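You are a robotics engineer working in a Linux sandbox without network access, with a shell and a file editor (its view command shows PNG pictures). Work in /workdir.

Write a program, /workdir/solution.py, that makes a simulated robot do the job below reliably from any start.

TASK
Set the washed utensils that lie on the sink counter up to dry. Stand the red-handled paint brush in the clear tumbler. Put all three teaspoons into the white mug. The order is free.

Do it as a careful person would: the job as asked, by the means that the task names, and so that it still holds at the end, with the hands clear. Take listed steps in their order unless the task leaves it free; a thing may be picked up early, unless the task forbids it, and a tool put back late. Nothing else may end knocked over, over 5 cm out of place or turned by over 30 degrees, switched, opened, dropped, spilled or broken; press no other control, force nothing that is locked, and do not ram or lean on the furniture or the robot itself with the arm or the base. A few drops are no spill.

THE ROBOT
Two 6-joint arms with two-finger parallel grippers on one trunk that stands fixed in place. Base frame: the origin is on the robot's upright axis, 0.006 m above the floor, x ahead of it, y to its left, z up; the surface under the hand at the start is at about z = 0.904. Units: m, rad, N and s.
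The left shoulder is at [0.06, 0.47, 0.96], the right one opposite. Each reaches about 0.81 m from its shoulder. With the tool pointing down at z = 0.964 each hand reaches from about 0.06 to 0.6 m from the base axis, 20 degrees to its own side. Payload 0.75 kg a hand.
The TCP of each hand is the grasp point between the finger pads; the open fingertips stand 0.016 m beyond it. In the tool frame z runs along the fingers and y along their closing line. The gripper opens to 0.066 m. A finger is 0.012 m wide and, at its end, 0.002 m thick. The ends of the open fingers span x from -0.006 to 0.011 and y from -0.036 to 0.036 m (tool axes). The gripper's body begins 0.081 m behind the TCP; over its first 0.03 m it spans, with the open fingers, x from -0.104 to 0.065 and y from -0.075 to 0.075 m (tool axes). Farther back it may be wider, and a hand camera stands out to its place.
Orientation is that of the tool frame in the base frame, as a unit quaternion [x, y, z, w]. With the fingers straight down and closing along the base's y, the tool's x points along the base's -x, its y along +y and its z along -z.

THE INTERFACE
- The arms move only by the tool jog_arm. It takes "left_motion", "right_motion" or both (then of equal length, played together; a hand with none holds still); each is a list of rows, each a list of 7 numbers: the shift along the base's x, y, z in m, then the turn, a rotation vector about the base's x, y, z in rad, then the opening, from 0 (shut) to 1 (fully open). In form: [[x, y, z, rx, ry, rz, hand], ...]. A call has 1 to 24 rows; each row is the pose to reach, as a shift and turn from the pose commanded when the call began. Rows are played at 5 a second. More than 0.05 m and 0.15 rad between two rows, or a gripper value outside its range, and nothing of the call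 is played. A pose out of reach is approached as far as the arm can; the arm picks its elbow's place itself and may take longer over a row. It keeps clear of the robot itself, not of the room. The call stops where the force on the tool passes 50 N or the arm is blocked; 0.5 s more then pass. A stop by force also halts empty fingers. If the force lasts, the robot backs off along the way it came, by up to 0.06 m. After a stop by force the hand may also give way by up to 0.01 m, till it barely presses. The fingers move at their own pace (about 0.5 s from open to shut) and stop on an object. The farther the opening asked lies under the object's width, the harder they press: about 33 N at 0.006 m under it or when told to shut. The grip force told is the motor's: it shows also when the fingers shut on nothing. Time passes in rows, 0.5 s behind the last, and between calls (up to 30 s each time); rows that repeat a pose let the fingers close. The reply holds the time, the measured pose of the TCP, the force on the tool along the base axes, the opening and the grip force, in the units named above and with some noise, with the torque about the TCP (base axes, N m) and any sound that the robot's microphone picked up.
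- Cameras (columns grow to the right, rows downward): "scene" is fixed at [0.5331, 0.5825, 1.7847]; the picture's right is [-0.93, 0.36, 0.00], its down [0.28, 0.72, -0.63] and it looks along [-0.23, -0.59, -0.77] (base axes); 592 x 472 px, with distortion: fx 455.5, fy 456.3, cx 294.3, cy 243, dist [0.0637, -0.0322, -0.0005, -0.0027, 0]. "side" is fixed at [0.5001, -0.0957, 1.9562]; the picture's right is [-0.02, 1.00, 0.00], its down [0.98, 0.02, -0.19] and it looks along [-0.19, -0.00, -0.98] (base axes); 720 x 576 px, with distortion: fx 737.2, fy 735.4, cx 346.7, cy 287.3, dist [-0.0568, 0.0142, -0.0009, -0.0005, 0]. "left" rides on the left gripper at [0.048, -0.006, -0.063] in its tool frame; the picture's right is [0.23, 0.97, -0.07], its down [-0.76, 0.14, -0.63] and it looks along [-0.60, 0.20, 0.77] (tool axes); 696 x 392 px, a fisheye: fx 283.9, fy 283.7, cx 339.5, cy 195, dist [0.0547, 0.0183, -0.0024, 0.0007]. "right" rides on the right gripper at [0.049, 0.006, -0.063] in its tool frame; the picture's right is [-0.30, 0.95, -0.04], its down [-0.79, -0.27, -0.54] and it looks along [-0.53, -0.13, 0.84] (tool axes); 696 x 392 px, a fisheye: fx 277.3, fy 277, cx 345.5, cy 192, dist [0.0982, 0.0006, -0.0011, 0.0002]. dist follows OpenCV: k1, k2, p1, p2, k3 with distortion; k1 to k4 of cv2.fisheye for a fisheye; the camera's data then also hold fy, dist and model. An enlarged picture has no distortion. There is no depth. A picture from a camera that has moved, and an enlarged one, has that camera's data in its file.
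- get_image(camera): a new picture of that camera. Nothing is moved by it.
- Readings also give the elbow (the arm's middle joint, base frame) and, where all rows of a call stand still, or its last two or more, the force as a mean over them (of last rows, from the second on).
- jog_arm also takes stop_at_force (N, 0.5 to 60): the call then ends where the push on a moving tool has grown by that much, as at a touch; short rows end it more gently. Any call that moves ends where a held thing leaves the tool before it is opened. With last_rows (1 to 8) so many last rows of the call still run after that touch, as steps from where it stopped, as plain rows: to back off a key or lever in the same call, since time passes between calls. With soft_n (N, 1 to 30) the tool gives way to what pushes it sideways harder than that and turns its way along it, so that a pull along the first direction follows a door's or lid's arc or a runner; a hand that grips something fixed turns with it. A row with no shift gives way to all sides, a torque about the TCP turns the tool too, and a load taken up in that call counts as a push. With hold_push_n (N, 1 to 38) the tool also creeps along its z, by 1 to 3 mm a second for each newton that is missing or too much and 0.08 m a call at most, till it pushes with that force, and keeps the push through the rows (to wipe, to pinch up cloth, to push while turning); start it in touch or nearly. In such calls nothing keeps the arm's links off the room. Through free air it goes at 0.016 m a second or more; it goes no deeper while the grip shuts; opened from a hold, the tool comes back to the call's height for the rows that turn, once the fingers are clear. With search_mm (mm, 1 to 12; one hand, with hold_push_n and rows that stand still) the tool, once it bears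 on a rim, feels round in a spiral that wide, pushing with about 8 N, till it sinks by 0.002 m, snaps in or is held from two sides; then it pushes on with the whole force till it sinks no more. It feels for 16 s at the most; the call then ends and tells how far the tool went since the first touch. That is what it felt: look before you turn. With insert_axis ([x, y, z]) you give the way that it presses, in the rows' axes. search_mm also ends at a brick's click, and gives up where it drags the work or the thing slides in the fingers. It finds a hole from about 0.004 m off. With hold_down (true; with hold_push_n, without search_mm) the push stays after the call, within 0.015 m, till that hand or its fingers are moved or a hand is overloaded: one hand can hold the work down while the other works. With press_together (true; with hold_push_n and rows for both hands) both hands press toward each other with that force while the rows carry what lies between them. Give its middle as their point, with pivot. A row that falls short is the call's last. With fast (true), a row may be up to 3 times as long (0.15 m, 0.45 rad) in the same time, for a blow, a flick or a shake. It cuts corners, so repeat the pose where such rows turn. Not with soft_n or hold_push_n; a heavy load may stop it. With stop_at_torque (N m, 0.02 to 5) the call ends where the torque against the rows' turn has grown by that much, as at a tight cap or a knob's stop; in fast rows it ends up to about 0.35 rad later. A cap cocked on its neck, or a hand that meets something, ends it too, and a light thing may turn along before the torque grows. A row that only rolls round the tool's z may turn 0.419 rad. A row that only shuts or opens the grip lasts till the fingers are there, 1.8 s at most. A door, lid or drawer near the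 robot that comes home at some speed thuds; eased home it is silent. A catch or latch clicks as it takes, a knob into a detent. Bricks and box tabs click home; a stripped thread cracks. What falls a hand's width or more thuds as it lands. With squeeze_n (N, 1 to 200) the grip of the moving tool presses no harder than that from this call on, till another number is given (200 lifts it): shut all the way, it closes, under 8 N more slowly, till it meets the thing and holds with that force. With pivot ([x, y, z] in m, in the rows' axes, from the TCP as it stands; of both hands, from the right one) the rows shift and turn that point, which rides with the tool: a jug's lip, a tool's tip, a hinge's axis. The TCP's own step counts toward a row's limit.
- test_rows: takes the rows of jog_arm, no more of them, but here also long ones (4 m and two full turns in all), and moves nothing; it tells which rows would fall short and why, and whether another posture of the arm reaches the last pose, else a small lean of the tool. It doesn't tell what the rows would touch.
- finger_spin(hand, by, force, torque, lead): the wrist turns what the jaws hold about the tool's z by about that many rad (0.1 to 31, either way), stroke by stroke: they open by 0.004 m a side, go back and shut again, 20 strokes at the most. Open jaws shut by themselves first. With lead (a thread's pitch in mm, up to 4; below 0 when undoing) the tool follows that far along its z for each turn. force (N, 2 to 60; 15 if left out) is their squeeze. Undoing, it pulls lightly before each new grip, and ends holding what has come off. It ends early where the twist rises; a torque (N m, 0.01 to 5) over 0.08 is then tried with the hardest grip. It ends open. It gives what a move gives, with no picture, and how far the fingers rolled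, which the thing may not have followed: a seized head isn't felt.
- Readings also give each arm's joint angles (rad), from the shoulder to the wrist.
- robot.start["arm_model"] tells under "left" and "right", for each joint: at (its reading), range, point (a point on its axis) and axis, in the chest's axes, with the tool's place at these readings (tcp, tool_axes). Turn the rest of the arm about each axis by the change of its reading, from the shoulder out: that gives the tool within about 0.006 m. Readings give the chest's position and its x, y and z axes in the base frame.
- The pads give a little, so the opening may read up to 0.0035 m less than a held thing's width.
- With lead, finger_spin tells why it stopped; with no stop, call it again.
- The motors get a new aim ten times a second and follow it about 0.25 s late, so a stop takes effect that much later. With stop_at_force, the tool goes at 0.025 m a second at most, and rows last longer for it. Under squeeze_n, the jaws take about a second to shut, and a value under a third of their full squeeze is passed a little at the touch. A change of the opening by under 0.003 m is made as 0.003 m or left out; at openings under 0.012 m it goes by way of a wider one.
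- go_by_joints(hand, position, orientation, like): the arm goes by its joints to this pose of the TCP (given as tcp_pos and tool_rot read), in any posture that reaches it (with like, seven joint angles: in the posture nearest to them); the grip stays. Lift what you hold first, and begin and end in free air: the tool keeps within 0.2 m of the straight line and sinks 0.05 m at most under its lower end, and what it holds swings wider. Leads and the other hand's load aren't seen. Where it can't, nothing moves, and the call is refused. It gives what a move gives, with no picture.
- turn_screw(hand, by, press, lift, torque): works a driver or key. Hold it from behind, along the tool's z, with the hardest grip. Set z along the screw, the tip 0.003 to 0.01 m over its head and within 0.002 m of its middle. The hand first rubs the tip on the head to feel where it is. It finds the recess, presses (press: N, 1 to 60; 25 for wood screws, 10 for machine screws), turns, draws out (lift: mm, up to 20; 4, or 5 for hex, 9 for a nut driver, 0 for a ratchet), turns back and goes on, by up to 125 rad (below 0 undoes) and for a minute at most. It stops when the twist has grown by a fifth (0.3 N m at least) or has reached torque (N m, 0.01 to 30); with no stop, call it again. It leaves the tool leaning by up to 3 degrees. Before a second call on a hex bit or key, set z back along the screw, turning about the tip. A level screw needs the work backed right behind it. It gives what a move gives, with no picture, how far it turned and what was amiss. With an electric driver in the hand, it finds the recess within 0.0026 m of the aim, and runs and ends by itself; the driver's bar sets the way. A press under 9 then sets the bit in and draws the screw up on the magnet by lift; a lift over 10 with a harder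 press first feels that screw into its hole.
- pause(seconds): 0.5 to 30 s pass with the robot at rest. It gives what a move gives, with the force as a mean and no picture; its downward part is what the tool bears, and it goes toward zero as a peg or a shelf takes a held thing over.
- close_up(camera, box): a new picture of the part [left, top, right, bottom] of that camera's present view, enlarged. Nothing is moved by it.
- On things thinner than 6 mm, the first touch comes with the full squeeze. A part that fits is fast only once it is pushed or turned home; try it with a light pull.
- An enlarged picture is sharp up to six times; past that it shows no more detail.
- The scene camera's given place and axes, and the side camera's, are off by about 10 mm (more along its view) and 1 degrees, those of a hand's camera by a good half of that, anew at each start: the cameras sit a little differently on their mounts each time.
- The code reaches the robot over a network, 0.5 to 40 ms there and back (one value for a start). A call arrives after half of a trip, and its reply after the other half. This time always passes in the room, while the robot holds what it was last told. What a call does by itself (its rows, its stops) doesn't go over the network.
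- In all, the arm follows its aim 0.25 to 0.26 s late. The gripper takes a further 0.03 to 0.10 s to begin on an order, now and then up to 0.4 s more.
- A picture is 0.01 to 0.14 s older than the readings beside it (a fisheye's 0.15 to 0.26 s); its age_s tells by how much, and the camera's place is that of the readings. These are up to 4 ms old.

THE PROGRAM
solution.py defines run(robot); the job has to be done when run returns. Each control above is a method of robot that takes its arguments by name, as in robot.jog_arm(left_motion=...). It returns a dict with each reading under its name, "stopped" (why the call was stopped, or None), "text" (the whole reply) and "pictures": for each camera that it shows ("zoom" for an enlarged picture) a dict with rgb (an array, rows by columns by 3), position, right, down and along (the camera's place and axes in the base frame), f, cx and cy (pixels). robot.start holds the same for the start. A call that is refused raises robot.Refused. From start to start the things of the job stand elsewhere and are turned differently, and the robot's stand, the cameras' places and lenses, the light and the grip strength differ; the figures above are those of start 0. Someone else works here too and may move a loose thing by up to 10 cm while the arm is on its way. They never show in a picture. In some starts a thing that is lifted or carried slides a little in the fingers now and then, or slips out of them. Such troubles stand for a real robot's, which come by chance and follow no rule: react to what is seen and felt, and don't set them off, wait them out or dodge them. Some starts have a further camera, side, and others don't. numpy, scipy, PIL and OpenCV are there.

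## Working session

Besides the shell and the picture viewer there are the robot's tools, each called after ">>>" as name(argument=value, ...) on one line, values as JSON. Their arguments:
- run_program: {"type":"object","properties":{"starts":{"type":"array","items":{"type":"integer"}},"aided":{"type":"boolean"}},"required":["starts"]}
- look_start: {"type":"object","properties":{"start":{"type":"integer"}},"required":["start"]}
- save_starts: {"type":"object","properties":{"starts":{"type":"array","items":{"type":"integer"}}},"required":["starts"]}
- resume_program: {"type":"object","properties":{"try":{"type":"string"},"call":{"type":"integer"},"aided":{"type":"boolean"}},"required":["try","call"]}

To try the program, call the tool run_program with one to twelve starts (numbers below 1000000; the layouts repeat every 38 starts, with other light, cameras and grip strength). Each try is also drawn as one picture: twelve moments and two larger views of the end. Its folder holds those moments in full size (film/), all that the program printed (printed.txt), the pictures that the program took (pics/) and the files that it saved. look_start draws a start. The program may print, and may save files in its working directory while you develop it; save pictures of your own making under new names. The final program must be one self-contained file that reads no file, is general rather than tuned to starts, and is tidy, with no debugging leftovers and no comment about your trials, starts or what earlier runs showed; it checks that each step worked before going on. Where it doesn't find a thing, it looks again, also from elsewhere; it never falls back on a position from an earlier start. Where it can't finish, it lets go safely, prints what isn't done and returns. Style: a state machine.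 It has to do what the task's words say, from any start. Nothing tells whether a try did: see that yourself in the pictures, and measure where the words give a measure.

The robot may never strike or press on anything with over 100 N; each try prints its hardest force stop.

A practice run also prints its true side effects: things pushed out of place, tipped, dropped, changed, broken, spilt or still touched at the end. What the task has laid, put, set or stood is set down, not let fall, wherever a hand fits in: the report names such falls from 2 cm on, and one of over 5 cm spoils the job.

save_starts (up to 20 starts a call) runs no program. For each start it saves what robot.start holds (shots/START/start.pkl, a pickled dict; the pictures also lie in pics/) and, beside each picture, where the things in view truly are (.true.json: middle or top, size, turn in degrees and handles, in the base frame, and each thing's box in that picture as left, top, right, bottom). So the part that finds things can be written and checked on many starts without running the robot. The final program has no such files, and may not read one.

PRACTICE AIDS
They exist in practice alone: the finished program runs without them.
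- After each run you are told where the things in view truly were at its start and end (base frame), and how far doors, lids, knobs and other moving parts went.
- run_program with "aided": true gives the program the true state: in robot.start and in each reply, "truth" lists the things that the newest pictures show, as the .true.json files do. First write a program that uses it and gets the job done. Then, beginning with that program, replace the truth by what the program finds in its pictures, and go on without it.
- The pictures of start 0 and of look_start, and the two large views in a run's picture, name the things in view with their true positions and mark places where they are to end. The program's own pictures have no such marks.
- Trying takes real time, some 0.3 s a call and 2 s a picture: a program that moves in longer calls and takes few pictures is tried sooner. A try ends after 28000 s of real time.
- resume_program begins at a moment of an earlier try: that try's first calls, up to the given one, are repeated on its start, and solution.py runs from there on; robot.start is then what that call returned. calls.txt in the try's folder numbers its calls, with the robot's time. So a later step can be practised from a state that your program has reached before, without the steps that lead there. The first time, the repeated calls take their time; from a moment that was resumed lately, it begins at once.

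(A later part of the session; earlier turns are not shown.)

```bash
cd /workdir && cat src/p7.py src/devtail.py
```

```text
# ---------------------------------------------------------------- the job

class State(Enum):
    LOCATE = auto()     # find the work and choose the arm
    SURVEY = auto()     # look the counter over from several places
    CHOOSE = auto()     # take stock, and plan for the next utensil
    APPROACH = auto()   # go over it and see that it is still there
    GRASP = auto()      # take it, lift it and see that it came along
    CARRY = auto()      # bring it over its vessel
    AIM = auto()        # see how it sits in the fingers, and that the vessel is still there
    INSERT = auto()     # lower it to the bottom
    RELEASE = auto()    # let go and draw back
    SET_DOWN = auto()   # lay it on the counter, for a better grasp or to give up
    RECOVER = auto()    # get clear after a stopped move
    FINISH = auto()


class Job:
    MOST_STEPS = 130
    MOST_TRIES_AT_A_SPOT = 4
    MOST_IDLE_SURVEYS = 3
    MOST_AIMS = 7
    MOST_ALARMS = 2

    def __init__(self, robot):
        self.robot, self.random = robot, np.random.default_rng(0)
        self.fixed_cameras = [name for name in ("scene", "side") if name in robot.start["pictures"]]
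        self.arm = self.idle_arm = self.calibration = self.hand = self.eyes = self.home = None
        self.spots = self.centre = self.scene = None
        self.target = self.held = self.grasp = self.regrasp = None
        self.way_in, self.way_out = [], []
        self.released, self.standing = dict.fromkeys(GOALS, 0), dict.fromkeys(GOALS, 0)
        self.unseen = {}    # where a utensil may lean that was let go in a vessel and hasn't been seen since
        self.missed_at, self.idle_surveys, self.aims, self.alarms, self.set_downs = [], 0, 0, 0, 0

    def run(self):
        state = State.LOCATE
        for _ in range(self.MOST_STEPS):
            state = self.step(state)
            if state is State.FINISH:
                break
        for state in (State.RECOVER, State.SET_DOWN) * 2:
            if self.held:
                self.step(state)
        self.step(State.FINISH)
        print("Not done: " + "; ".join(self.left_to_do()) if self.left_to_do() else "Done.")

    def step(self, state):
        try:
            return getattr(self, "do_" + state.name.lower())()
        except (Halted, self.robot.Refused):
            return State.RECOVER

    # ---- what is known

    def left_to_do(self):
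        return [f"{goal.count - count} x {goal.utensil} not in the {goal.vessel}"
                for goal, count in self.standing.items() if count < goal.count]

    def take_stock(self):
        """Spoons in the mug hide each other, so those count too that were let go in it and lie nowhere else."""
        for goal in GOALS:
            seen, lying = (sum(u.goal is goal for u in group) for group in (self.scene.standing, self.scene.lying))
            self.released[goal] = min(max(self.released[goal], seen), goal.count - lying)
            self.standing[goal] = self.released[goal] if seen else 0
            if seen >= self.released[goal]:
                self.unseen.pop(goal, None)

    def space(self, without=None):
        scene = self.scene
        points = [utensil.points for utensil in scene.lying + scene.standing if utensil is not without]
        return Space(self.arm, scene.room, scene.vessels, [*points, scene.mug_handle, *self.unseen.values()])

    def insertion(self, utensil, grasps):
        """Spoons that are already in the mug take up room at its bottom."""
        rise = 0.003 + 0.008 * self.released[utensil.goal]
        return plan_insertion(self.space(utensil), utensil, grasps, self.scene.vessel(utensil.goal.vessel), rise)

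    def misses(self, utensil):
        """How often the hand has set out for this spot without getting the utensil."""
        return sum(length(utensil.pose[:3, 3] - spot) < 0.012 for spot in self.missed_at)

    def plans_for(self, utensil):
        """Plans as (cost, utensil, grasp, regrasp): straight into the vessel, or by way of a better place."""
        misses, options = self.misses(utensil), grasp_options(utensil, True)
        ideal = self.insertion(utensil, options) if misses < self.MOST_TRIES_AT_A_SPOT else None
        if not ideal:
            return
        for_vessel, for_moving = (
            [replace(grasp, cost=grasp.cost + misses * self.random.uniform(4, 6))
             for grasp in workable(self.space(utensil), utensil, grasps)]
            for grasps in (options, grasp_options(utensil, False)))
        direct = self.insertion(utensil, for_vessel)
        if direct:
            yield direct[0], utensil, direct[1], None
        if for_moving:
            move = min(for_moving, key=lambda grasp: grasp.cost)
            yield ideal[0] + move.cost + 1.5 + 4 * self.set_downs, utensil, move, ideal[1]

    def check_held(self, views):
        """Updates the held utensil's place in the fingers, or finds it gone."""
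        hand = self.hand
        seen, score = fit_held(views, hand.tool, self.held, hand.opening < 0.75 * self.grasp.width)
        log('held', dump(self, views, 'held', held=(seen.goal.utensil, seen.pose, seen.size, self.held.pose), rims=[v.rim for v in self.scene.vessels]), f'{score:.2f} open {hand.opening*1e3:.1f} tip', ((seen.tip - self.held.tip) * 1e3).round(), f'roll {np.degrees(np.arcsin(seen.pose[1, 2])):.0f}')
        if hand.opening < 0.0008:
            over_vessel = self.over_vessel()
            if self.held.shape is BRUSH or not self.moves_along(seen):
                self.released[self.held.goal] += over_vessel
                self.held = None
                hand.set_fingers(self.grasp.width + RELEASE_GAP)
                return False
        if score > 0.45:
            self.held = seen
        return True

    def moves_along(self, spoon):
        """Shut fingers may yet hold a thin handle by its faces: then it keeps its place in the picture."""
        self.hand.glide(self.hand.tool @ frame([0, 0.008, -0.012]), SLOW)
        score = outline_score([self.eyes.from_hand()], place(self.hand.tool, spoon.points)[None])[0]
        log('again', score)
        return score > 0.42

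    def vessel_shift(self, views, vessel, reach=0.004):
        """None if the vessel seems to have gone; but not over and over, where the surveys keep finding it."""
        shift = rim_shift(views, vessel, reach)
        self.alarms += shift is None
        return np.zeros(3) if shift is None and self.alarms > self.MOST_ALARMS else shift

    def held_tip(self):
        return place(self.hand.tool, self.held.tip[None])[0]

    def over_vessel(self):
        vessel = self.scene.vessel(self.held.goal.vessel)
        return int(length((self.held_tip() - vessel.centre)[:2]) < vessel.radius)

    def travel(self, space, goal):
        path = find_route(space, self.hand.q, goal, self.hand.opening, self.held)
        if path is None: log('NOROUTE', dump(self, [], 'noroute', pack=(space, goal, self.held)))
        if path is not None:
            self.hand.follow(path, CARRYING if self.held else FAST)
        return path is not None

    # ---- the states

    def do_locate(self):
        start, sides = self.robot.start, ["left", "right"]
        if self.spots is None:
            self.spots = red_spots([View(name, start["pictures"][name]) for name in self.fixed_cameras]
                                   + [View(side, hand_picture(self.robot, side)) for side in sides])
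            self.spots += [vector(0.45, start[side + "_tcp_pos"][1] / 2, 0) for side in sides]
        if not self.spots or self.scene and not self.travel(self.space(), self.home):
            return State.FINISH
        self.centre, self.scene = self.spots.pop(0), None
        self.arm, idle = (Arm(start, side) for side in sorted(sides, key=lambda s: length(self.centre - start[s + "_tcp_pos"])))
        elbow, wrist, tool = idle.links(idle.joints(idle.from_base(tool_pose(start, idle.side))))
        self.idle_arm = np.vstack([np.linspace(elbow, wrist, 15), place(tool, hand_points(FULL_OPENING))])
        self.calibration = Calibration(start, self.arm, self.fixed_cameras)
        self.hand = Hand(self.robot, self.hand.readings if self.hand else start, self.arm, self.calibration)
        self.eyes, self.home = Eyes(self.robot, self.hand), self.hand.q
        return State.SURVEY

    def do_survey(self):
        earlier = self.scene
        if not self.held and self.hand.asked_opening < FULL_OPENING:
            self.hand.set_fingers(FULL_OPENING)
        views = self.eyes.from_room(self.centre, 0.33 if earlier else 0.42) + [self.eyes.from_hand()]
        taken, space = [self.hand.q], earlier and self.space()
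        for count in (7,) if earlier else (0, 5, 5):
            looks = choose_looks(space, views[-1], taken, count, self.random, self.hand.opening, self.held) if count else []
            for q in looks:
                if self.travel(space, q):
                    views.append(self.eyes.from_hand())
                    taken.append(self.hand.q)
            if count and not earlier:
                self.centre = space.room.targets().mean(0)
            grid = Grid(self.centre, 0.5, 1.25 * MM)
            self.calibration.improve(views, grid, not earlier)
            space = Space(self.arm, Room(views, grid, self.arm.shoulder, self.idle_arm, earlier and earlier.room), [])
        known = earlier.vessels if earlier and (self.held or all(earlier.vessel(goal.vessel) for goal in GOALS)) else []
        self.scene = Scene(views, space.room, known, SPOONS_IN_MUG.count - self.released[SPOONS_IN_MUG] - bool(self.held))
        self.take_stock()
        log('survey', dump(self, views, lines=[u.points for u in self.scene.lying + self.scene.standing], rims=[v.rim for v in self.scene.vessels]), [(u.goal.utensil, u.pose[:2, 3]) for u in self.scene.lying], [u.goal.utensil for u in self.scene.standing], [(v.name, v.rim[:2]) for v in self.scene.vessels])
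        if not earlier and not self.scene.lying and not self.scene.vessels:
            return State.LOCATE
        return State.CARRY if self.held else State.CHOOSE

    def do_choose(self):
        for goal in GOALS:
            plans = [plan for utensil in self.scene.lying if utensil.goal is goal and self.scene.vessel(goal.vessel)
                     for plan in self.plans_for(utensil)]
            if plans:
                log('plans', [(round(float(p[0]), 1), desc(p[2]), p[3] and desc(p[3])) for p in sorted(plans, key=lambda plan: plan[0])[:3]])
                _, self.target, self.grasp, self.regrasp = min(plans, key=lambda plan: plan[0])
                self.missed_at.append(self.target.pose[:3, 3])
                return State.APPROACH
        if self.scene.lying: log('NOPLAN', dump(self, [], 'noplan', pack=light(self.scene)))
        self.idle_surveys += 1
        return State.SURVEY if self.left_to_do() and self.idle_surveys <= self.MOST_IDLE_SURVEYS else State.FINISH

    def do_approach(self):
        hover = backed_off(self.target.pose @ self.grasp.tool, HOVER)
        self.hand.set_fingers(self.grasp.opening)
        if not self.travel(self.space(), self.arm.joints(hover)):
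            return State.SURVEY
        views = self.eyes.from_all(self.target.pose[:3, 3], 0.25)
        seen, score = fit_lying(views[:1], self.target, 0.006)
        log('hover', dump(self, views, 'hover', lying=(seen.goal.utensil, seen.pose, seen.size), rims=[v.rim for v in self.scene.vessels]), f'{score:.2f}', ((seen.pose - self.target.pose)[:2, 3] * 1e3).round(1))
        least = 0.55 if self.misses(self.target) < 2 else 0.42
        if score < least or any(self.vessel_shift(views, vessel) is None for vessel in self.scene.vessels):
            return State.SURVEY
        self.target.pose = seen.pose
        return State.GRASP

    def do_grasp(self):
        hand, tool = self.hand, self.target.pose @ self.grasp.tool
        hand.touch_down(frame(-hand.tip_height(tool) * UP) @ tool)
        hand.pinch(self.grasp.width)
        log('shut', round(hand.opening * 1e3, 1), hand.readings[self.arm.side + '_gripper_force'], f'tip {hand.tip_height(hand.tool)*1e3:.1f} off', ((np.linalg.inv(tool) @ hand.tool)[:3, 3] * 1e3).round(1))
        self.scene.lying.remove(self.target)
        self.held, self.aims = replace(self.target, pose=np.linalg.inv(self.grasp.tool)), 0
        hand.glide(backed_off(tool, 0.035), SLOW)
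        if not self.check_held(self.eyes.from_all(hand.tool[:3, 3])):
            return State.RECOVER
        self.missed_at.pop()
        return State.SET_DOWN if self.regrasp else State.CARRY

    def do_carry(self):
        self.aims += 1
        plan = self.insertion(self.held, [Grasp(np.linalg.inv(self.held.pose), self.grasp.width, 0.0)])
        log('carry', plan and (round(float(plan[0]), 1), (plan[2][-1] @ self.held.pose)[:3, 0]))
        if not plan or self.aims > self.MOST_AIMS or not self.travel(self.space(), self.arm.joints(plan[2][0])):
            return State.SET_DOWN
        self.way_in = plan[2]
        return State.AIM

    def do_aim(self):
        vessel, tip = self.scene.vessel(self.held.goal.vessel), self.held.tip
        views = self.eyes.from_all(vessel.rim[:3] + 0.05 * UP)
        if not self.check_held(views):
            return State.RECOVER
        shift = self.vessel_shift(views, vessel)
        if shift is None:
            return State.SURVEY
        if length(self.held.tip - tip) > 0.004 + 0.002 * self.aims:
            return State.CARRY
        self.way_in = frame(shift) @ self.way_in
        return State.INSERT

    def do_insert(self):
        hand, vessel = self.hand, self.scene.vessel(self.held.goal.vessel)
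        self.way_out = list(self.way_in)
        for tool, speed in zip(self.way_in[[1, 3, 4]], (SLOW, SLOW, CREEP)):
            hand.glide(tool, speed)
        views = self.eyes.from_all(vessel.rim[:3])
        log('bottom', dump(self, views, 'bottom', rim=vessel.rim, held=(self.held.goal.utensil, self.held.pose, self.held.size)), hand.opening, ((hand.tool - self.way_in[-1])[:3, 3] * 1e3).round())
        shift = self.vessel_shift(views, vessel, 0.014)
        if shift is None or length(shift) > 0.022 or hand.tool[2, 3] > self.way_in[-1, 2, 3] + 0.02:
            return State.RECOVER
        return State.RELEASE

    def do_release(self):
        goal = self.held.goal
        self.released[goal] += 1
        self.unseen[goal] = may_lean(self.held, self.hand.tool @ self.held.pose, self.scene.vessel(goal.vessel))
        self.held, self.way_out, self.alarms, self.set_downs = None, [withdrawn(self.hand.tool)], 0, 0
        self.hand.set_fingers(self.grasp.width + RELEASE_GAP, 4)
        self.hand.glide(self.way_out[0], SLOW)
        self.way_out = []
        return State.SURVEY

    def do_set_down(self):
        hand, space = self.hand, self.space()
        options = set_down_options(space, self.held, self.grasp.width, self.regrasp, hand.q)[:40:8]
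        for spot, tool in options + [(self.target.pose, self.target.pose @ self.grasp.tool)]:
            if self.travel(space, self.arm.joints(backed_off(tool, 0.035))):
                break
        else:
            return State.SURVEY
        tip = self.held.tip
        if not self.check_held(self.eyes.from_all(hand.tool[:3, 3])):
            return State.RECOVER
        if length(self.held.tip - tip) > 0.012:
            return State.SET_DOWN
        hand.touch_down(resting(tool, self.held, self.grasp.width))
        laid, self.held = replace(self.held, pose=spot), None
        self.set_downs += 1
        hand.set_fingers(self.grasp.width + RELEASE_GAP, 3)
        hand.glide(backed_off(hand.tool, HOVER), SLOW)
        seen, score = fit_lying([self.eyes.from_hand()], laid, 0.008)
        log('laid', f'{score:.2f}', ((seen.pose - laid.pose)[:2, 3] * 1e3).round(1))
        if score < 0.55:
            return State.SURVEY
        self.scene.lying.append(seen)
        return State.CHOOSE

    def do_recover(self):
        hand = self.hand
        if self.way_out:
            for tool in self.way_out[::-1]:
                if tool[2, 3] > hand.tool[2, 3]:
                    hand.glide(tool, SLOW)
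            self.way_out = []
        elif hand.tip_height(hand.tool) < 0.05:
            hand.glide(backed_off(hand.tool, 0.04), SLOW)
        else:
            hand.retrace()
        if self.held:
            self.check_held(self.eyes.from_all(hand.tool[:3, 3]))
        return State.SURVEY

    def do_finish(self):
        if self.scene:
            self.travel(self.space(), self.home)
        return State.FINISH


def run(robot):
    Job(robot).run()


# ======== development only ========
import pickle, time, signal, traceback
np.set_printoptions(precision=3, suppress=True, linewidth=200)
_T0 = time.time(); _LOG = []; _N = [0]
def log(*a):
    with open('log.txt', 'a') as f: print(f'{time.time()-_T0:5.0f}', *a, file=f)
def pack(v):
    return dict(camera=v.camera, lens=v.lens, told=v.told, pose=v.pose, clear=cv2.imencode('.png', v.clear.astype(np.uint8))[1], rgb=cv2.imencode('.png', v.rgb)[1])
def dump(job, views, name='survey', **more):
    _N[0] += 1
    if 'pack' in more: more['pack'] = plain(more['pack'])
    start = {k: v for k, v in job.robot.start.items() if k != 'pictures'}
    pickle.dump(dict(views=[pack(v) for v in views], start=start, side=job.arm.side, z0=job.arm.counter_height, centre=job.centre, values=job.calibration.values,
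                     q=job.hand.q, opening=job.hand.opening, truth=job.robot.truth, **more), open(f'{_N[0]:03d}_{name}.pkl', 'wb'))
    return _N[0]
class Watch:
    def __init__(self, robot):
        self.r, self.start, self.Refused, self.n = robot, robot.start, robot.Refused, 0
        self.truth = self.start.get('truth')
        if NO_SIDE: self.start['pictures'].pop('side', None)
    def __getattr__(self, name):
        def call(**kw):
            self.n += 1
            if self.n > 1100 or time.time() - _T0 > 6000: raise SystemExit('watchdog')
            r = getattr(self.r, name)(**kw); self.truth = r.get('truth')
            if r.get('stopped') or 'sound' in r['text'] or 'reach' in r['text']: log('CALL', self.n, name, r.get('stopped'), [l for l in r['text'].split('\n') if 'sound' in l or 'reach' in l])
            return r
        return call
_follow = Hand.follow
def _f(self, path, speed):
    _follow(self, path, speed); g = self.arm.tool(np.array(path[-1]))
    log('  move', self.robot.n, 't', self.readings.get('clock'), 'to', g[:3, 3], 'err', ((self.tool[:3, 3] - g[:3, 3]) * 1e3).round(1), 'dq', ((self.q - path[-1]) * 1e3).round().astype(int), 's', self.last_sense[1].round(1), 'F', self.readings[self.arm.side + '_force'])
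Hand.follow = _f
def desc(g):
    z = g.tool[:3, 2]
    return f"{(g.tool @ [0.003, 0, 0.011, 1])[0]*1e3:.0f}/{np.degrees(np.arcsin(z[0])):.0f}/{np.degrees(np.arctan2(z[1],-z[2])):.0f}"
def plain(x):
    if isinstance(x, Shape): return 'SHAPE:' + next(k for k, v in globals().items() if v is x)
    if isinstance(x, (list, tuple)): return type(x)(plain(v) for v in x)
    if isinstance(x, (Space, Arm, Room, Grid, Vessel, Utensil, Scene, Grasp)):
        return {'CLASS': type(x).__name__, **{k: plain(v) for k, v in vars(x).items() if k not in ('views', 'edges', 'agreement')}}
    return x
light = lambda x: x
_step = Job.step; _SEQ = []
def _s(self, state):
    log('STATE', state.name, self.robot.n); _SEQ.append(state.name[:3].lower())
    return _step(self, state)
Job.step = _s
_run = run
def run(robot):
    try: signal.alarm(6600)
    except Exception as e: print('no alarm', e)
    _run(Watch(robot))
    print(' '.join(_SEQ).replace('cho app gra car aim ins rel sur', 'IN').replace('cho app gra set', 'MOVE'))
    print('real time', round(time.time() - _T0), 'cpu', round(time.process_time()))
```

```bash
cd /workdir && cat src/p5.py src/p6.py
```

```text
# ---------------------------------------------------------------- planning

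def subdivide(corners, step):
    """A path through the corner postures on which no joint moves by more than the step."""
    run = np.r_[0, np.cumsum(np.abs(np.diff(corners, axis=0)).max(1) + 1e-9)]
    marks = np.linspace(0, run[-1], int(run[-1] / step) + 2)
    return np.stack([np.interp(marks, run, column) for column in np.transpose(corners)], -1)


def straight(arm, start, tool):
    """A path from a posture to a tool pose that takes the TCP along a straight line."""
    tools = arm.tool(np.linspace(start, arm.joints(tool), 16))
    tools[:, :3, 3] = np.linspace(tools[0, :3, 3], tool[:3, 3], len(tools))
    return arm.joints(tools)


def shifted(arm, q, shift):
    """The posture with the hand shifted, as far as the joints allow."""
    return np.clip(arm.joints(frame(shift) @ arm.tool(q)), arm.low, arm.high)


def plain_ways(arm, start, goal):
    """Corner postures of routes that go up, across and down."""
    inward, rises = -compass((start[0] + goal[0]) / 2), (0, 0.04, 0.08, 0.13, 0.2)
    for first, second, pull in product(rises, rises, (0, 0.07, 0.15)):
        a, b = shifted(arm, start, first * UP), shifted(arm, goal, second * UP)
        near_a, near_b = shifted(arm, a, pull * inward), shifted(arm, b, pull * inward)
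        yield [start, a, *straight(arm, near_a, arm.tool(near_b)), b, goal]
        yield [start, a, near_a, near_b, b, goal]


def winding_ways(arm, start, goal):
    """Corner postures of routes that wander off from both ends before they join."""
    for steps in np.random.default_rng(0).uniform([-1, -1, -0.2], 1, (600, 2, 2, 3)):
        out, back = ([shifted(arm, q, shift) for shift in np.cumsum(pair * [[0.05], [0.13]], 0)]
                     for q, pair in zip((start, goal), steps))
        yield [start, *out, *back[::-1], goal]


def wanted_gaps(end_gaps, run):
    """The gaps have to widen with the distance from a route's end."""
    return np.minimum(np.minimum(end_gaps + 0.6 * run, np.maximum(end_gaps, -0.005) + 0.15 * run), 0.03)


def find_route(space, start, goal, opening, held):
    """A path with room to spare. What is held stays low and over the counter if it can. None if there is none."""
    arm = space.arm
    load = held.points if held else finger_points(opening)[:, 0]
    floor = min(place(arm.tool(np.array([start, goal])), load)[..., 2].min() - 0.003, 0.04)
    ends = space.gaps(np.array([start, goal]), opening, held)
    best, least_lack = None, 0.018
    for ways in (plain_ways, winding_ways):
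        options = []
        for corners in ways(arm, start, goal):
            path = subdivide(corners, 0.04)
            tools = arm.tool(path)
            lowest = place(tools, load)[..., 2].min(1)
            if arm.slack(path).min() > min(arm.slack(start), arm.slack(goal), 0) - 0.02 and lowest.min() > floor:
                run = np.r_[0, np.cumsum(length(np.diff(tools[:, :3, 3], axis=0)) + 0.002)]
                risk = lowest.mean() + 3 * space.room.off_counter(tools[:, :3, 3]).max() if held else 0.0
                options.append((run[-1] + 2 * risk, run[:, None], path))
        for _, run, path in sorted(options, key=lambda option: option[0]):
            wanted = np.minimum(wanted_gaps(ends[0], run), wanted_gaps(ends[1], run[-1] - run))
            if (wanted[::5] - space.gaps(path[::5], opening, held)).max() < least_lack:
                lack = (wanted - space.gaps(path, opening, held)).max()
                if lack < 0.004:
                    return path
                if lack < least_lack:
                    best, least_lack = path, lack - 0.002
        if least_lack < 0.008:
            break
    return best


def choose_looks(space, view, taken, count, random, opening, held):
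    """Postures from which the hand camera sees the least seen targets, with the wrist turned in many ways."""
    arm, targets, n = space.arm, space.room.targets(), 1500
    spots = targets[random.integers(len(targets), size=n)] + random.uniform([-0.08, -0.08, 0.17], [0.08, 0.08, 0.25], (n, 3))
    outward = bearing(spots - arm.shoulder) + random.uniform(-1.2, 1.2, n)
    axes = turn("z", outward) @ turn("y", np.pi - random.uniform(0, 0.7, n)) @ turn("z", random.uniform(-3, 3, n))
    q = arm.joints(frame(spots, axes))
    q = q[arm.slack(q) > 0.05][:400]
    q = np.vstack([taken, q[space.clearance(q, opening, held) > 0.045]])
    cameras = arm.tool(q) @ np.linalg.inv(arm.tool(taken[-1])) @ view.pose
    steep = np.clip((unit(cameras[:, None, :3, 3] - targets)[..., 2] - 0.35) / 0.4, 0, 1)
    sight = steep * sample(view.clear, view.project(place(view.pose @ np.linalg.inv(cameras), targets)))
    chosen = list(range(len(taken)))
    for _ in range(min(count, len(q) - len(taken))):
        gain = sight @ (0.5 + sight[chosen].sum(0)) ** -2.0
        apart = length(cameras[:, None, :2, 3] - cameras[chosen, :2, 3]).min(1)
        turned = length((q[:, None, 3:] - q[chosen, 3:]) * [1, 1, 0.5]).min(1)
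        chosen.append(np.argmax(gain * np.minimum(apart, 0.08) * (0.3 + np.minimum(turned, 0.6))))
    looks = q[chosen[len(taken):]]
    looks = looks[np.argsort(looks[:, 5])]
    return looks if taken[-1][5] < 0 else looks[::-1]


@dataclass(eq=False)
class Grasp:
    tool: np.ndarray    # in the utensil's frame
    width: float
    cost: float

    @property
    def opening(self):
        return min(self.width + 0.02, FULL_OPENING)


def backed_off(tool, distance):
    return tool @ frame([0, 0, -distance])


def withdrawn(tool):
    """Where the hand goes after letting go at a vessel."""
    return frame(0.02 * UP) @ backed_off(tool, 0.06)


def grasp_options(utensil, for_vessel):
    """Grasps across the utensil with the fingertips down on the counter.

    For the vessel the hand should lean toward the end that goes in, with that end in the camera's sight.
    """
    options, lower_end = [], utensil.goal.lower_end
    for grip, pitch, roll, flip in product(utensil.shape.grips, np.radians(range(-40, 41, 10)),
                                           np.radians(range(-42, 43, 7)), (0, np.pi)):
        at, top, width = utensil.size * np.array([grip.at, grip.top, utensil.shape.section(grip.at)[0]])
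        axes = turn("x", roll) @ turn("y", -pitch * lower_end) @ turn("z", flip) @ turn("y", np.pi)
        unseen = axes[0, 0] * lower_end < 0
        if for_vessel and (unseen or pitch < -0.2 or abs(roll) > 0.4):
            continue
        tool = frame([at, 0, max(top - width / 4, top / 2)], axes) @ frame([-0.003, 0, 0])
        tool = backed_off(tool, place(tool, np.vstack(finger_points(width)))[:, 2].min() / axes[2, 2])
        bite = FINGERTIP - place(np.linalg.inv(tool), vector(at, [-width / 2, width / 2], top))[:, 2].max()
        if bite > 0.0005:
            fitness = grip.cost + ((pitch - 0.3) / 0.4) ** 2 if for_vessel else (pitch / 0.6) ** 2 + 0.5 * unseen
            options.append(Grasp(tool, width, fitness + (roll / 0.25) ** 2 + 0.008 / bite))
    return options


def crowding(gap):
    """The cost of having little room."""
    return (np.maximum(0.014 - gap, 0) / 0.005) ** 2


def workable(space, utensil, grasps):
    """The grasps that the arm can reach without touching anything else."""
    kept = []
    for grasp in grasps:
        q = space.arm.joints(np.array([backed_off(utensil.pose @ grasp.tool, d) for d in (0, HOVER / 2, HOVER)]))
        if space.arm.slack(q).min() > 0:
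            gap = space.clearance(q, grasp.opening).min()
            if gap > 0.002:
                kept.append(replace(grasp, cost=grasp.cost + crowding(gap)))
    return kept


def stances(utensil, vessel, rise):
    """Ways into the vessel: the utensil's poses from over the rim down to the bottom, and their costs."""
    options = product(YAWS[::2], np.radians([0, 20, -20, 40, -40, 65, -65, 90, -90]), (0, 0.2, 0.4), utensil.goal.stances)
    way, spin, swing, lean, offset, cost = np.transpose([(*angles, *stance) for *angles, stance in options])[..., None]
    above = np.linspace(1, 0, 5)
    heights = np.linspace(vessel.height + 0.02, utensil.goal.floor + rise, len(above))
    tips = vessel.centre + heights[:, None] * UP - (offset * (1 - 0.5 * above))[..., None] * compass(way)
    return leaning(utensil, tips, way, lean - swing * above, spin), (cost + (spin / 0.7) ** 2 + swing)[:, 0]


def plan_insertion(space, utensil, grasps, vessel, rise):
    """The best pair of a grasp and a way into the vessel, as (cost, grasp, tool poses); None if there is none."""
    arm, (poses, stance_costs), pairs = space.arm, stances(utensil, vessel, rise), []
    for grasp in grasps:
        ways = np.flatnonzero(arm.slack(arm.joints(poses[:, -1] @ grasp.tool)) > 0)
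        q = arm.joints(poses[ways] @ grasp.tool)
        slack = arm.slack(q).min(1)
        costs = grasp.cost + stance_costs[ways] + 0.2 * q[:, -1, 3] ** 2 + 5 * np.maximum(0.15 - slack, 0)
        smooth = np.abs(np.diff(q, axis=1)).max((1, 2)) < 0.3
        pairs += [(costs[i], grasp, q[i]) for i in np.flatnonzero((slack > 0) & smooth)]
    best, least, outline = None, np.inf, utensil.outlines(np.eye(4))[::4]
    for cost, grasp, q in sorted(pairs, key=lambda pair: pair[0])[:4000]:
        if cost >= least:
            break
        cost += min(crowding(space.room.distance(place(arm.tool(q) @ np.linalg.inv(grasp.tool), outline)).min()), 10.0)
        after = np.clip(arm.joints(withdrawn(arm.tool(q[-1:]))), arm.low, arm.high)
        for postures in (q[-1:], np.vstack([q, after])):
            gap = space.clearance(postures, grasp.width + RELEASE_GAP, entered=vessel).min()
            if gap < 0.002 or cost + crowding(gap) >= least:
                break
        else:
            least = cost + crowding(gap)
            best = least, grasp, arm.tool(q)
    return best


def resting(tool, held, width):
    """The tool's pose, lowered or raised till the utensil or the fingers just touch the counter."""
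    underside = place(held.pose, held.shape.supports * held.size)
    return frame(-place(tool, np.vstack([underside, *finger_points(width)]))[:, 2].min() * UP) @ tool


def laying_tool(held, width):
    """The tool's pose over the spot where it lays the utensil down, as level as the hand's lean allows."""
    tool = np.linalg.inv(held.pose)
    axis = np.cross(tool[:3, 2], -UP)
    excess = np.arccos(np.clip(-tool[2, 2], -1, 1)) - 0.6
    if excess > 0:
        tool = nudge([0, 0, 0, *excess * unit(axis)]) @ tool
    return resting(tool, held, width)


def set_down_options(space, held, width, regrasp, here):
    """Spots for the held utensil well inside the counter, with the tool's poses. The best allow the regrasp."""
    room, arm, tool = space.room, space.arm, laying_tool(held, width)
    spots = room.fine.points()[::10, ::10][cv2.erode(room.bare.astype(np.uint8), disc(4))[::10, ::10] > 0]
    poses = frame(spots[:, None], turn("z", YAWS[::3])).reshape(-1, 4, 4)
    outlines = held.outlines(poses)[:, ::4]
    gaps, outside = space.distance(outlines).min(1), room.off_counter(outlines).max(1)
    q = arm.joints(poses[:, None] @ [frame(0.008 * UP) @ tool, backed_off(tool, HOVER)])
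    costs = (10 * np.abs(length(poses[:, :3, 3] - arm.shoulder) - 0.48) + 100 * outside
             + 0.5 * length(q[:, 0] - here) + 50 * np.maximum(0.035 - gaps, 0))
    if regrasp:
        again = arm.joints(poses[:, None] @ [frame(0.01 * UP) @ regrasp.tool, backed_off(regrasp.tool, HOVER)])
        costs += 50 * (arm.slack(again).min(1) < 0.1)
    possible = np.flatnonzero((arm.slack(q).min(1) > 0.03) & (gaps > 0.012) & (outside < 0.035))
    best = possible[np.argsort(costs[possible])][:1200]
    gaps = space.clearance(q[best], width + RELEASE_GAP).min(1)
    costs = costs[best] + crowding(gaps - 0.008)
    if regrasp:
        costs += np.minimum(crowding(space.clearance(again[best], regrasp.opening).min(1) - 0.012), 50)
    return [(poses[best[i]], poses[best[i]] @ tool) for i in np.argsort(costs) if gaps[i] > 0.008]


# ---------------------------------------------------------------- moving and looking

FAST, CARRYING, SLOW, CREEP = 0.2, 0.12, 0.06, 0.025    # speeds of the TCP


class Halted(Exception):
    """A move was stopped before its end."""


class Hand:
    """Drives one arm along joint paths, making up for its sag and friction."""

    FRICTION = np.array([0.002, 0.016, 0.003, 0.004, 0.004, 0.004])
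    ROWS_PER_CALL = 24
    ROW_TIME = 0.2
    FIRST_SQUEEZE, HOLDING_SQUEEZE = 7, 20

    def __init__(self, robot, readings, arm, calibration):
        self.robot, self.readings, self.arm, self.calibration = robot, readings, arm, calibration
        self.command = self.q - calibration.offsets
        self.last_sense, self.last_path = np.zeros(6), self.q[None]
        self.asked_opening, self.squeeze = FULL_OPENING, self.HOLDING_SQUEEZE

    @property
    def q(self):
        return self.arm.joints(self.arm.from_base(tool_pose(self.readings, self.arm.side))) + self.calibration.offsets

    @property
    def tool(self):
        return self.arm.tool(self.q)

    @property
    def opening(self):
        return self.readings[self.arm.side + "_opening"]

    def play(self, commands, openings):
        for first in range(0, len(commands), self.ROWS_PER_CALL):
            part = slice(first, first + self.ROWS_PER_CALL)
            origin, tools, lead = self.arm.tool(self.command), self.arm.tool(commands[part]), self.command - self.q
            turns = Rotation.from_matrix(tools[:, :3, :3] @ origin[:3, :3].T).as_rotvec()
            rows = np.c_[tools[:, :3, 3] - origin[:3, 3], turns, np.clip(openings[part] / FULL_OPENING, 0, 1)]
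            self.readings = self.robot.jog_arm(squeeze_n=self.squeeze, **{self.arm.side + "_motion": rows.tolist()})
            self.command, self.asked_opening = commands[part][-1], openings[part][-1]
            if self.readings["stopped"] or "out of reach" in self.readings["text"]:
                self.command = self.q + lead
                raise Halted(self.readings["stopped"] or "out of reach")

    def follow(self, path, speed):
        self.last_path = path = subdivide([self.q, *path], 0.005)
        senses = [self.last_sense]
        for change in np.diff(path, axis=0):
            senses.append(np.clip(senses[-1] + change / 0.004, -1, 1))
        commands = self.command + path - path[0] + self.FRICTION * (senses - self.last_sense)
        self.last_sense = senses[-1]
        tools = self.arm.tool(commands)
        turns = Rotation.from_matrix(tools[:, :3, :3])
        rows = np.r_[0, np.cumsum(np.max([length(np.diff(tools[:, :3, 3], axis=0)) / (speed * self.ROW_TIME),
                                          (turns[1:] * turns[:-1].inv()).magnitude() / 0.135,
                                          np.abs(np.diff(commands, axis=0)).max(1) / 0.15], 0))]
        eased = np.cumsum([0.5] + [1.0] * int(rows[-1]) + [0.5, 0.0])
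        commands = np.stack([np.interp(eased / eased[-1] * rows[-1], rows, column) for column in commands.T], -1)
        self.play(commands, np.full(len(commands), self.asked_opening))

    def retrace(self):
        """Goes back a little along the path on which it was stopped."""
        here = np.argmin(length(self.last_path - self.q))
        self.follow(self.last_path[here::-1][:30], SLOW)

    def glide(self, tool, speed, tolerance=np.inf):
        """Goes straight toward a tool pose as far as the arm reaches, and corrects what is beyond the tolerance."""
        for _ in range(3):
            path = straight(self.arm, self.q, tool)
            within_reach = np.cumprod(self.arm.slack(path) > min(self.arm.slack(self.q), -0.06) - 0.02).astype(bool)
            self.follow(path[within_reach], speed)
            if length(self.tool[:3, 3] - tool[:3, 3]) < tolerance:
                break

    def tip_height(self, tool):
        return place(tool, np.vstack(finger_points(self.opening)))[:, 2].min()

    def touch_down(self, tool):
        """Brings the hand gently to a pose on the counter."""
        self.glide(backed_off(tool, 0.028), SLOW)
        self.glide(backed_off(tool, 0.012), SLOW, 0.005)
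        self.glide(tool, CREEP)

    def rest_fingertips(self):
        for _ in range(3):
            height = self.tip_height(self.tool)
            if height > 0.0007:
                self.glide(frame(-(height + 0.0005) * UP) @ self.tool, CREEP)

    def set_fingers(self, opening, steps=1):
        openings = np.linspace(self.opening, opening, steps + 1)[1:]
        self.play(np.tile(self.command, (steps + 1, 1)), np.r_[openings, opening])

    def pinch(self, width):
        """Shuts the fingers with their tips on the counter: gently at first, then firmly."""
        self.rest_fingertips()
        self.set_fingers(width + 0.007, 2)
        self.rest_fingertips()
        for squeeze in (self.FIRST_SQUEEZE, self.HOLDING_SQUEEZE):
            self.squeeze = squeeze
            self.set_fingers(0.0)


def hand_picture(robot, side):
    """An enlarged picture of the part of the hand camera's view that lies ahead of the fingers."""
    data = robot.start["pictures"][side]
    box = [data["cx"] - 0.8 * data["f"], 0, data["cx"] + 0.8 * data["f"], data["cy"] + 0.2 * data["f"]]
    return robot.close_up(camera=side, box=[int(v) for v in box])["pictures"]["zoom"]


class Eyes:
    """Takes calibrated views, with the robot's own parts left out."""

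    def __init__(self, robot, hand):
        self.robot, self.hand, self.calibration = robot, hand, hand.calibration

    def from_hand(self):
        view = View(self.hand.arm.side, hand_picture(self.robot, self.hand.arm.side))
        self.calibration.enter(view)
        for finger in zip(finger_points(self.hand.opening - 0.003), finger_points(self.hand.opening + 0.004)):
            view.hide(place(self.hand.tool, np.vstack(finger)))
        return view

    def from_room(self, centre, radius):
        """A view of the centre's surroundings from each fixed camera that has them in sight."""
        views = []
        elbow, wrist, tool = self.hand.arm.links(self.hand.q)
        around = centre + np.vstack([radius * CIRCLE, 0.12 * UP, -0.12 * UP])
        for camera in self.calibration.cameras[1:]:
            whole = View(camera, self.robot.start["pictures"][camera])
            pixels = np.clip(whole.project(around), 0, whole.rgb.shape[1::-1])
            if np.ptp(pixels, axis=0).min() > 30:
                box = [int(v) for v in (*pixels.min(0), *pixels.max(0))]
                view = View(camera, self.robot.close_up(camera=camera, box=box)["pictures"]["zoom"])
                self.calibration.enter(view)
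                for part in hand_parts(self.hand.opening):
                    view.hide(place(tool, part))
                for link in ((self.hand.arm.shoulder, elbow), (elbow, wrist)):
                    view.hide(np.vstack([joint + box_points(*[(-35, 35)] * 3) for joint in link]))
                views.append(view)
        return views

    def from_all(self, centre, radius=0.15):
        return [self.from_hand()] + self.from_room(centre, radius)
```

```bash
cd /workdir && cat src/p1.py src/p2.py; cat dev/ed.py; ls runs/017_start*/
```

```text
"""Puts the three teaspoons into the mug and stands the paint brush in the tumbler.

The hand camera surveys the counter. The stone's speckle ties its pictures together, which calibrates
the arm and shows where the counter is bare; the things themselves are found by their outlines.
Places are given in the counter frame: the base frame, raised so that the counter top is z = 0.
"""
from copy import copy
from dataclasses import dataclass, replace
from enum import Enum, auto
from functools import lru_cache
from itertools import combinations, product

import cv2
import numpy as np
from scipy import ndimage, optimize
from scipy.spatial import cKDTree
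from scipy.spatial.transform import Rotation

MM = 0.001
UP = np.array([0.0, 0.0, 1.0])
ROUGH_COUNTER_HEIGHT = 0.904
FULL_OPENING = 0.066
FINGERTIP = 0.016
HOVER = 0.06            # distance of the last look before a grasp
RELEASE_GAP = 0.014     # how much wider than the utensil the fingers open to let go


# ---------------------------------------------------------------- geometry

def frame(position, axes=np.eye(3)):
    """Poses (4 x 4) from positions and rotation matrices."""
    position, axes = np.asarray(position, float), np.asarray(axes, float)
    pose = np.zeros(np.broadcast_shapes(position.shape[:-1], axes.shape[:-2]) + (4, 4))
    pose[..., :3, :3], pose[..., :3, 3], pose[..., 3, 3] = axes, position, 1.0
    return pose


def turn(axis, angle):
    """Rotation matrices about the axis "x", "y" or "z"."""
    angle = np.asarray(angle, float)
    k = "xyz".index(axis)
    i, j = (k + 1) % 3, (k + 2) % 3
    axes = np.zeros(angle.shape + (3, 3))
    axes[..., k, k] = 1.0
    axes[..., i, i] = axes[..., j, j] = np.cos(angle)
    axes[..., j, i], axes[..., i, j] = np.sin(angle), -np.sin(angle)
    return axes


def nudge(six):
    """Poses from a shift and a rotation vector."""
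    six = np.asarray(six, float)
    return frame(six[..., :3], Rotation.from_rotvec(six[..., 3:]).as_matrix())


def place(pose, points):
    """A list of points, carried by each of the poses."""
    return points @ np.swapaxes(pose[..., :3, :3], -1, -2) + pose[..., None, :3, 3]


def vector(x, y, z):
    return np.stack(np.broadcast_arrays(x, y, z), -1).astype(float)


def length(v):
    return np.linalg.norm(v, axis=-1)


def unit(v):
    return v / length(v)[..., None]


def compass(angle):
    return vector(np.cos(angle), np.sin(angle), 0.0)


def bearing(v):
    return np.arctan2(v[..., 1], v[..., 0])


def blur(image, sigma):
    return cv2.GaussianBlur(image, (0, 0), sigma)


def disc(radius):
    return cv2.getStructuringElement(cv2.MORPH_ELLIPSE, (2 * radius + 1, 2 * radius + 1))


class Grid:
    """A square raster over the counter: columns run along x, rows along y."""

    def __init__(self, centre, half, cell):
        self.centre, self.half, self.cell = np.asarray(centre, float)[:2], half, cell
        self.size = int(round(2 * half / cell))
        self.origin = self.centre - half

    def coarser(self, factor):
        return Grid(self.centre, self.half, self.cell * factor)

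    def cells(self, points):
        return (points[..., :2] - self.origin) / self.cell

    def points(self, cells=None):
        if cells is None:
            cells = np.stack(np.meshgrid(np.arange(self.size), np.arange(self.size)), -1)
        xy = self.origin + np.asarray(cells) * self.cell
        return vector(xy[..., 0], xy[..., 1], 0.0)


# ---------------------------------------------------------------- the robot's build

class Arm:
    """Kinematics. Joints: heading, upper arm's lean, elbow, forearm roll, wrist pitch, tool roll."""

    def __init__(self, start, side):
        model = start["arm_model"][side]
        points, limits = np.array(model["point"]), np.array(model["range"])
        self.side = side
        self.counter_height = ROUGH_COUNTER_HEIGHT
        self.root = np.array(start["chest position"]) + points[1]
        self.upper, self.fore = length(points[3] - points[1]), length(points[5] - points[3])
        self.hand = length(np.array(model["tcp"]) - points[5])
        self.low = np.array([-2.0, -1.0, 0.33, limits[4, 0] + 0.5, 0.3, limits[6, 0] + 0.2])
        self.high = np.array([2.0, 1.35, 2.5, limits[4, 1] - 0.5, limits[5, 1] - 0.14, limits[6, 1] - 0.2])

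    @property
    def shoulder(self):
        return self.root - self.counter_height * UP

    def from_base(self, pose):
        return frame(-self.counter_height * UP) @ pose

    def links(self, q):
        """Elbow, wrist and tool pose."""
        heading = turn("z", q[..., 0])
        elbow = self.shoulder + self.upper * (heading @ turn("y", q[..., 1]))[..., 2]
        forearm = heading @ turn("y", q[..., 1] + q[..., 2])
        wrist = elbow + self.fore * forearm[..., 2]
        axes = forearm @ turn("z", q[..., 3]) @ turn("y", q[..., 4]) @ turn("z", q[..., 5])
        return elbow, wrist, frame(wrist + self.hand * axes[..., 2], axes)

    def tool(self, q):
        return self.links(q)[2]

    def joints(self, tool):
        wrist = tool[..., :3, 3] - self.hand * tool[..., :3, 2] - self.shoulder
        span = length(wrist)
        heading = np.arctan2(wrist[..., 1], wrist[..., 0])
        bend = np.arccos(np.clip((span**2 - self.upper**2 - self.fore**2) / (2 * self.upper * self.fore), -1, 1))
        lean = np.arccos(wrist[..., 2] / span)
        lean = lean - np.arctan2(self.fore * np.sin(bend), self.upper + self.fore * np.cos(bend))
        rest = np.swapaxes(turn("z", heading) @ turn("y", lean + bend), -1, -2) @ tool[..., :3, :3]
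        twist = np.arctan2(rest[..., 1, 2], rest[..., 0, 2])
        pitch = np.arccos(np.clip(rest[..., 2, 2], -1, 1))
        roll = np.arctan2(rest[..., 2, 1], -rest[..., 2, 0])
        return np.stack([heading, lean, bend, twist, pitch, roll], -1)

    def slack(self, q):
        """Angle left to the nearest joint limit; negative for a pose out of reach."""
        return np.minimum(q - self.low, self.high - q).min(-1)


@lru_cache(maxsize=64)
def finger_points(opening):
    """Points on the edges of the two tapering fingers, in the tool frame."""
    back = np.linspace(0.0, 0.06, 13)
    edges = [vector(x, opening / 2 + y, FINGERTIP - back)
             for x in (-0.002 - 0.123 * back, 0.008 + 0.266 * back) for y in (0.0, 0.003 + 0.32 * back)]
    return np.array([np.vstack(edges) * [1, sign, 1] for sign in (1, -1)])


def box_points(x, y, z):
    """Points on the faces of a box whose spans are given in mm."""
    ticks = [np.linspace(low, high, int((high - low) / 22) + 2) for low, high in (x, y, z)]
    points = np.array(list(product(*ticks)))
    return MM * points[((points == points.min(0)) | (points == points.max(0))).any(1)]


GRIPPER_BODY = [
    box_points((-32, 32), (-75, 75), (-100, -72)),
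    box_points((-115, -60), (-23, 23), (-145, -94)),
    box_points((40, 70), (-20, 20), (-88, -56)),
    box_points((-35, 35), (-35, 35), (-240, -115)),
]


def hand_parts(opening):
    """The hand as convex bodies, the two fingers first."""
    half = opening / 2 / MM
    root = box_points((-15, 30), (half - 10, half + 40), (-81, -44))
    return [*finger_points(opening), root, root * [1, -1, 1], *GRIPPER_BODY]


@lru_cache(maxsize=64)
def hand_points(opening):
    return np.vstack(hand_parts(opening))


# ---------------------------------------------------------------- pictures and calibration

def camera_pose(picture):
    axes = np.array([picture["right"], picture["down"], picture["along"]]).T
    return frame(picture["position"], Rotation.from_matrix(axes).as_matrix())


def tool_pose(readings, side):
    return frame(readings[side + "_tcp_pos"], Rotation.from_quat(readings[side + "_tool_rot"]).as_matrix())


def edge_field(image):
    """Direction of the local edges as cosine and sine of the doubled angle, whatever their contrast."""
    smooth = blur(image.astype(np.float32), 0.8)
    gx, gy = cv2.Scharr(smooth, -1, 1, 0) / 32, cv2.Scharr(smooth, -1, 0, 1) / 32
    xx, yy, xy = (cv2.transform(g, np.full((1, 3), 1 / 3)) for g in (gx * gx, gy * gy, gx * gy))
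    return np.dstack([yy - xx, -2 * xy]) / (xx + yy + 2.0)[..., None]


class View:
    """An undistorted picture with the pose of its camera."""

    def __init__(self, camera, picture):
        self.camera, self.rgb = camera, np.asarray(picture["rgb"])
        self.lens = np.array([[picture["f"], 0, picture["cx"]], [0, picture["f"], picture["cy"]], [0, 0, 1]])
        self.told = camera_pose(picture)
        self.pose = frame(-ROUGH_COUNTER_HEIGHT * UP) @ self.told
        self.clear = np.ones(self.rgb.shape[:2], np.float32)
        self.edges = blur(edge_field(self.rgb), 1.0)

    def softened(self):
        """The same view with wider edges, for a search from farther off."""
        twin = copy(self)
        twin.edges = blur(self.edges, 3.0)
        return twin

    def project(self, points):
        local = (points - self.pose[:3, 3]) @ (self.pose[:3, :3] @ self.lens.T)
        return np.clip(local[..., :2] / np.maximum(local[..., 2:], 1e-4), -9999, 9999).astype(np.float32)

    def sights(self, points):
        """Directions to the points in the camera's axes."""
        return unit((points - self.pose[:3, 3]) @ self.pose[:3, :3])

    def hide(self, body, window=None):
        """Leaves out what lies behind a convex body, save what shows through its window."""
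        clear = np.ones_like(self.clear)
        for points, value in ((body, 0), (window, 1)):
            if points is not None:
                cv2.fillConvexPoly(clear, cv2.convexHull(self.project(points).astype(np.int32)), value)
        self.clear, self.edges = self.clear * clear, self.edges * clear[..., None]

    def flat(self, image, grid, height=0.0):
        """The image as it would look from above if all that it shows lay at this height."""
        plane = np.array([[grid.cell, 0, grid.origin[0]], [0, grid.cell, grid.origin[1]], [0, 0, height]])
        plane[:, 2] -= self.pose[:3, 3]
        return cv2.warpPerspective(image, self.lens @ self.pose[:3, :3].T @ plane, (grid.size, grid.size),
                                   flags=cv2.INTER_LINEAR | cv2.WARP_INVERSE_MAP)

    def covers(self, grid, height=0.0):
        """The cells that the picture shows from steeply enough."""
        rows, columns = np.ogrid[:self.clear.shape[0], :self.clear.shape[1]]
        x, y = (columns - self.lens[0, 2]) / self.lens[0, 0], (rows - self.lens[1, 2]) / self.lens[1, 1]
        rise = (x * self.pose[2, 0] + y * self.pose[2, 1] + self.pose[2, 2]) / np.sqrt(x * x + y * y + 1)
        return (self.flat(self.clear * (rise < -0.3), grid, height) > 0.99).astype(np.float32)

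    def speckle(self, grid):
        """The stone's pattern from above, freed of light and shade; zero where it isn't seen."""
        seen, mm = self.covers(grid), MM / grid.cell
        grey = self.flat(cv2.cvtColor(self.rgb, cv2.COLOR_RGB2GRAY).astype(np.float32), grid)

        def mean(image, sigma):
            return blur(image * seen, sigma * mm) / (blur(seen, sigma * mm) + 1e-6)

        band = (mean(grey, 1) - mean(grey, 4)) * seen
        return np.clip(band / np.sqrt(mean(band * band, 6) + 2.0), -2.5, 2.5)


def match_patches(first, second, half, reach, count):
    """Cells of the first pattern, and the cells where their surroundings recur in the second."""
    side, rim = 2 * half + 1, half + reach
    usable = (cv2.blur(first * first, (side, side)) > 0.4) & (cv2.blur(second * second, (side, side)) > 0.2)
    usable = usable[rim:-rim, rim:-rim]
    gap = max(int(np.sqrt(usable.sum() / count)), half)
    pairs = []
    for r, c in np.argwhere(usable[::gap, ::gap]) * gap + rim:
        fit = cv2.matchTemplate(second[r - rim:r + rim + 1, c - rim:c + rim + 1],
                                first[r - half:r + half + 1, c - half:c + half + 1], cv2.TM_CCOEFF_NORMED)
        _, top, _, (u, v) = cv2.minMaxLoc(fit)
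        if top > 0.45 and 0 < u < 2 * reach and 0 < v < 2 * reach:
            before, after = fit[[v, v - 1], [u - 1, u]], fit[[v, v + 1], [u + 1, u]]
            peak = (after - before) / (2 * (2 * top - after - before) + 1e-9)
            pairs.append([[c, r], peak + [c + u - reach, r + v - reach]])
    if len(pairs) >= 10:
        pairs = np.array(pairs)
        agree = cv2.findHomography(pairs[:, 0], pairs[:, 1], cv2.RANSAC, 1.5)[1].ravel() > 0
        if agree.sum() >= 10:
            return pairs[agree, 0], pairs[agree, 1]
    return np.zeros((2, 0, 2))


class Calibration:
    """Joint offsets, camera mounts and counter height that make all pictures agree on the counter."""

    JOINT_SPREAD = [0.001, 0.005, 0.005, 0.05, 0.05, 0.05]
    MOUNT_SPREAD = [0.005, 0.005, 0.01] + [0.007] * 3
    FIXED_SPREAD = [0.01, 0.01, 0.02] + [0.017] * 3
    HEIGHT_SPREAD = 0.015

    def __init__(self, start, arm, fixed_cameras):
        self.arm, self.cameras = arm, [arm.side] + fixed_cameras
        self.mount = np.linalg.inv(tool_pose(start, arm.side)) @ camera_pose(start["pictures"][arm.side])
        self.spread = np.array([self.HEIGHT_SPREAD] + self.JOINT_SPREAD + self.MOUNT_SPREAD
                               + self.FIXED_SPREAD * len(fixed_cameras))
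        self.values = np.zeros(len(self.spread))
        self.shots, self.ties = [], {}

    @property
    def offsets(self):
        return self.values[1:7]

    def tools(self, told, values):
        """True tool poses at the told poses of the hand camera."""
        q = self.arm.joints(self.arm.from_base(told @ np.linalg.inv(self.mount)))
        rise = self.arm.counter_height - ROUGH_COUNTER_HEIGHT - values[0]
        return frame(rise * UP) @ self.arm.tool(q + values[1:7])

    def poses(self, values):
        """True camera poses of all shots."""
        camera, told = (np.array(column) for column in zip(*self.shots))
        poses = frame(-(ROUGH_COUNTER_HEIGHT + values[0]) * UP) @ told
        poses[camera == 0] = self.tools(told[camera == 0], values) @ self.mount
        return poses @ nudge(values[7:].reshape(-1, 6))[camera]

    def enter(self, view):
        view.number = len(self.shots)
        self.shots.append((self.cameras.index(view.camera), view.told))
        view.pose = self.poses(self.values)[-1]

    def improve(self, views, grid, rough):
        """Ties the views together by their speckle, searching widely while the calibration is rough."""
        stages = [(grid.coarser(1.6), 10, 35, 100), (grid, 11, 6, 40)] if rough else []
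        for raster, half, reach, count in stages + [(grid, 11, 4, 40)]:
            patterns = [(view, view.speckle(raster)) for view in views]
            for (one, first), (other, second) in combinations(patterns, 2):
                here, there = match_patches(first, second, half, reach, count)
                self.ties[one.number, other.number] = np.stack(
                    [one.sights(raster.points(here)), other.sights(raster.points(there))], 1)
            self.solve()
            poses = self.poses(self.values)
            for view in views:
                view.pose = poses[view.number]

    def solve(self):
        shots = np.repeat(list(self.ties), [len(rays) for rays in self.ties.values()], 0)
        sights = np.concatenate(list(self.ties.values()))

        def misfit(scaled):
            poses = self.poses(scaled * self.spread)[shots]
            rays = np.einsum("...ij,...j->...i", poses[..., :3, :3], sights)
            hits = poses[..., :2, 3] - rays[..., :2] * (poses[..., 2, 3] / rays[..., 2])[..., None]
            gaps = (hits[:, 0] - hits[:, 1]).ravel() / (1.5 * MM)
            return np.r_[gaps / (1 + gaps**2) ** 0.25, scaled]

        self.values = optimize.least_squares(misfit, self.values / self.spread, max_nfev=25).x * self.spread
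        self.arm.counter_height = ROUGH_COUNTER_HEIGHT + self.values[0]

def sub(f,a,b):
    f='/workdir/src/'+f+'.py'; s=open(f).read(); assert s.count(a)==1,(f,a,s.count(a)); open(f,'w').write(s.replace(a,b))
def between(f,a,b,new):
    f='/workdir/src/'+f+'.py'; s=open(f).read(); i=s.index(a); j=s.index(b,i) if b else len(s); open(f,'w').write(s[:i]+new+s[j:])
runs/017_start13/:
001_survey.pkl
002_hover.pkl
003_held.pkl
004_survey.pkl
005_hover.pkl
006_held.pkl
007_survey.pkl
008_hover.pkl
009_held.pkl
010_survey.pkl
calls.txt
film
film.png
log.txt
pics
printed.txt
solution.py

runs/017_start24/:
001_survey.pkl
002_hover.pkl
003_held.pkl
004_survey.pkl
005_hover.pkl
006_held.pkl
007_survey.pkl
008_hover.pkl
009_held.pkl
010_survey.pkl
calls.txt
film
film.png
log.txt
pics
printed.txt
solution.py

runs/017_start25/:
001_survey.pkl
002_hover.pkl
003_held.pkl
004_survey.pkl
005_hover.pkl
006_held.pkl
007_survey.pkl
008_hover.pkl
009_held.pkl
010_survey.pkl
calls.txt
film
film.png
log.txt
pics
printed.txt
solution.py
```

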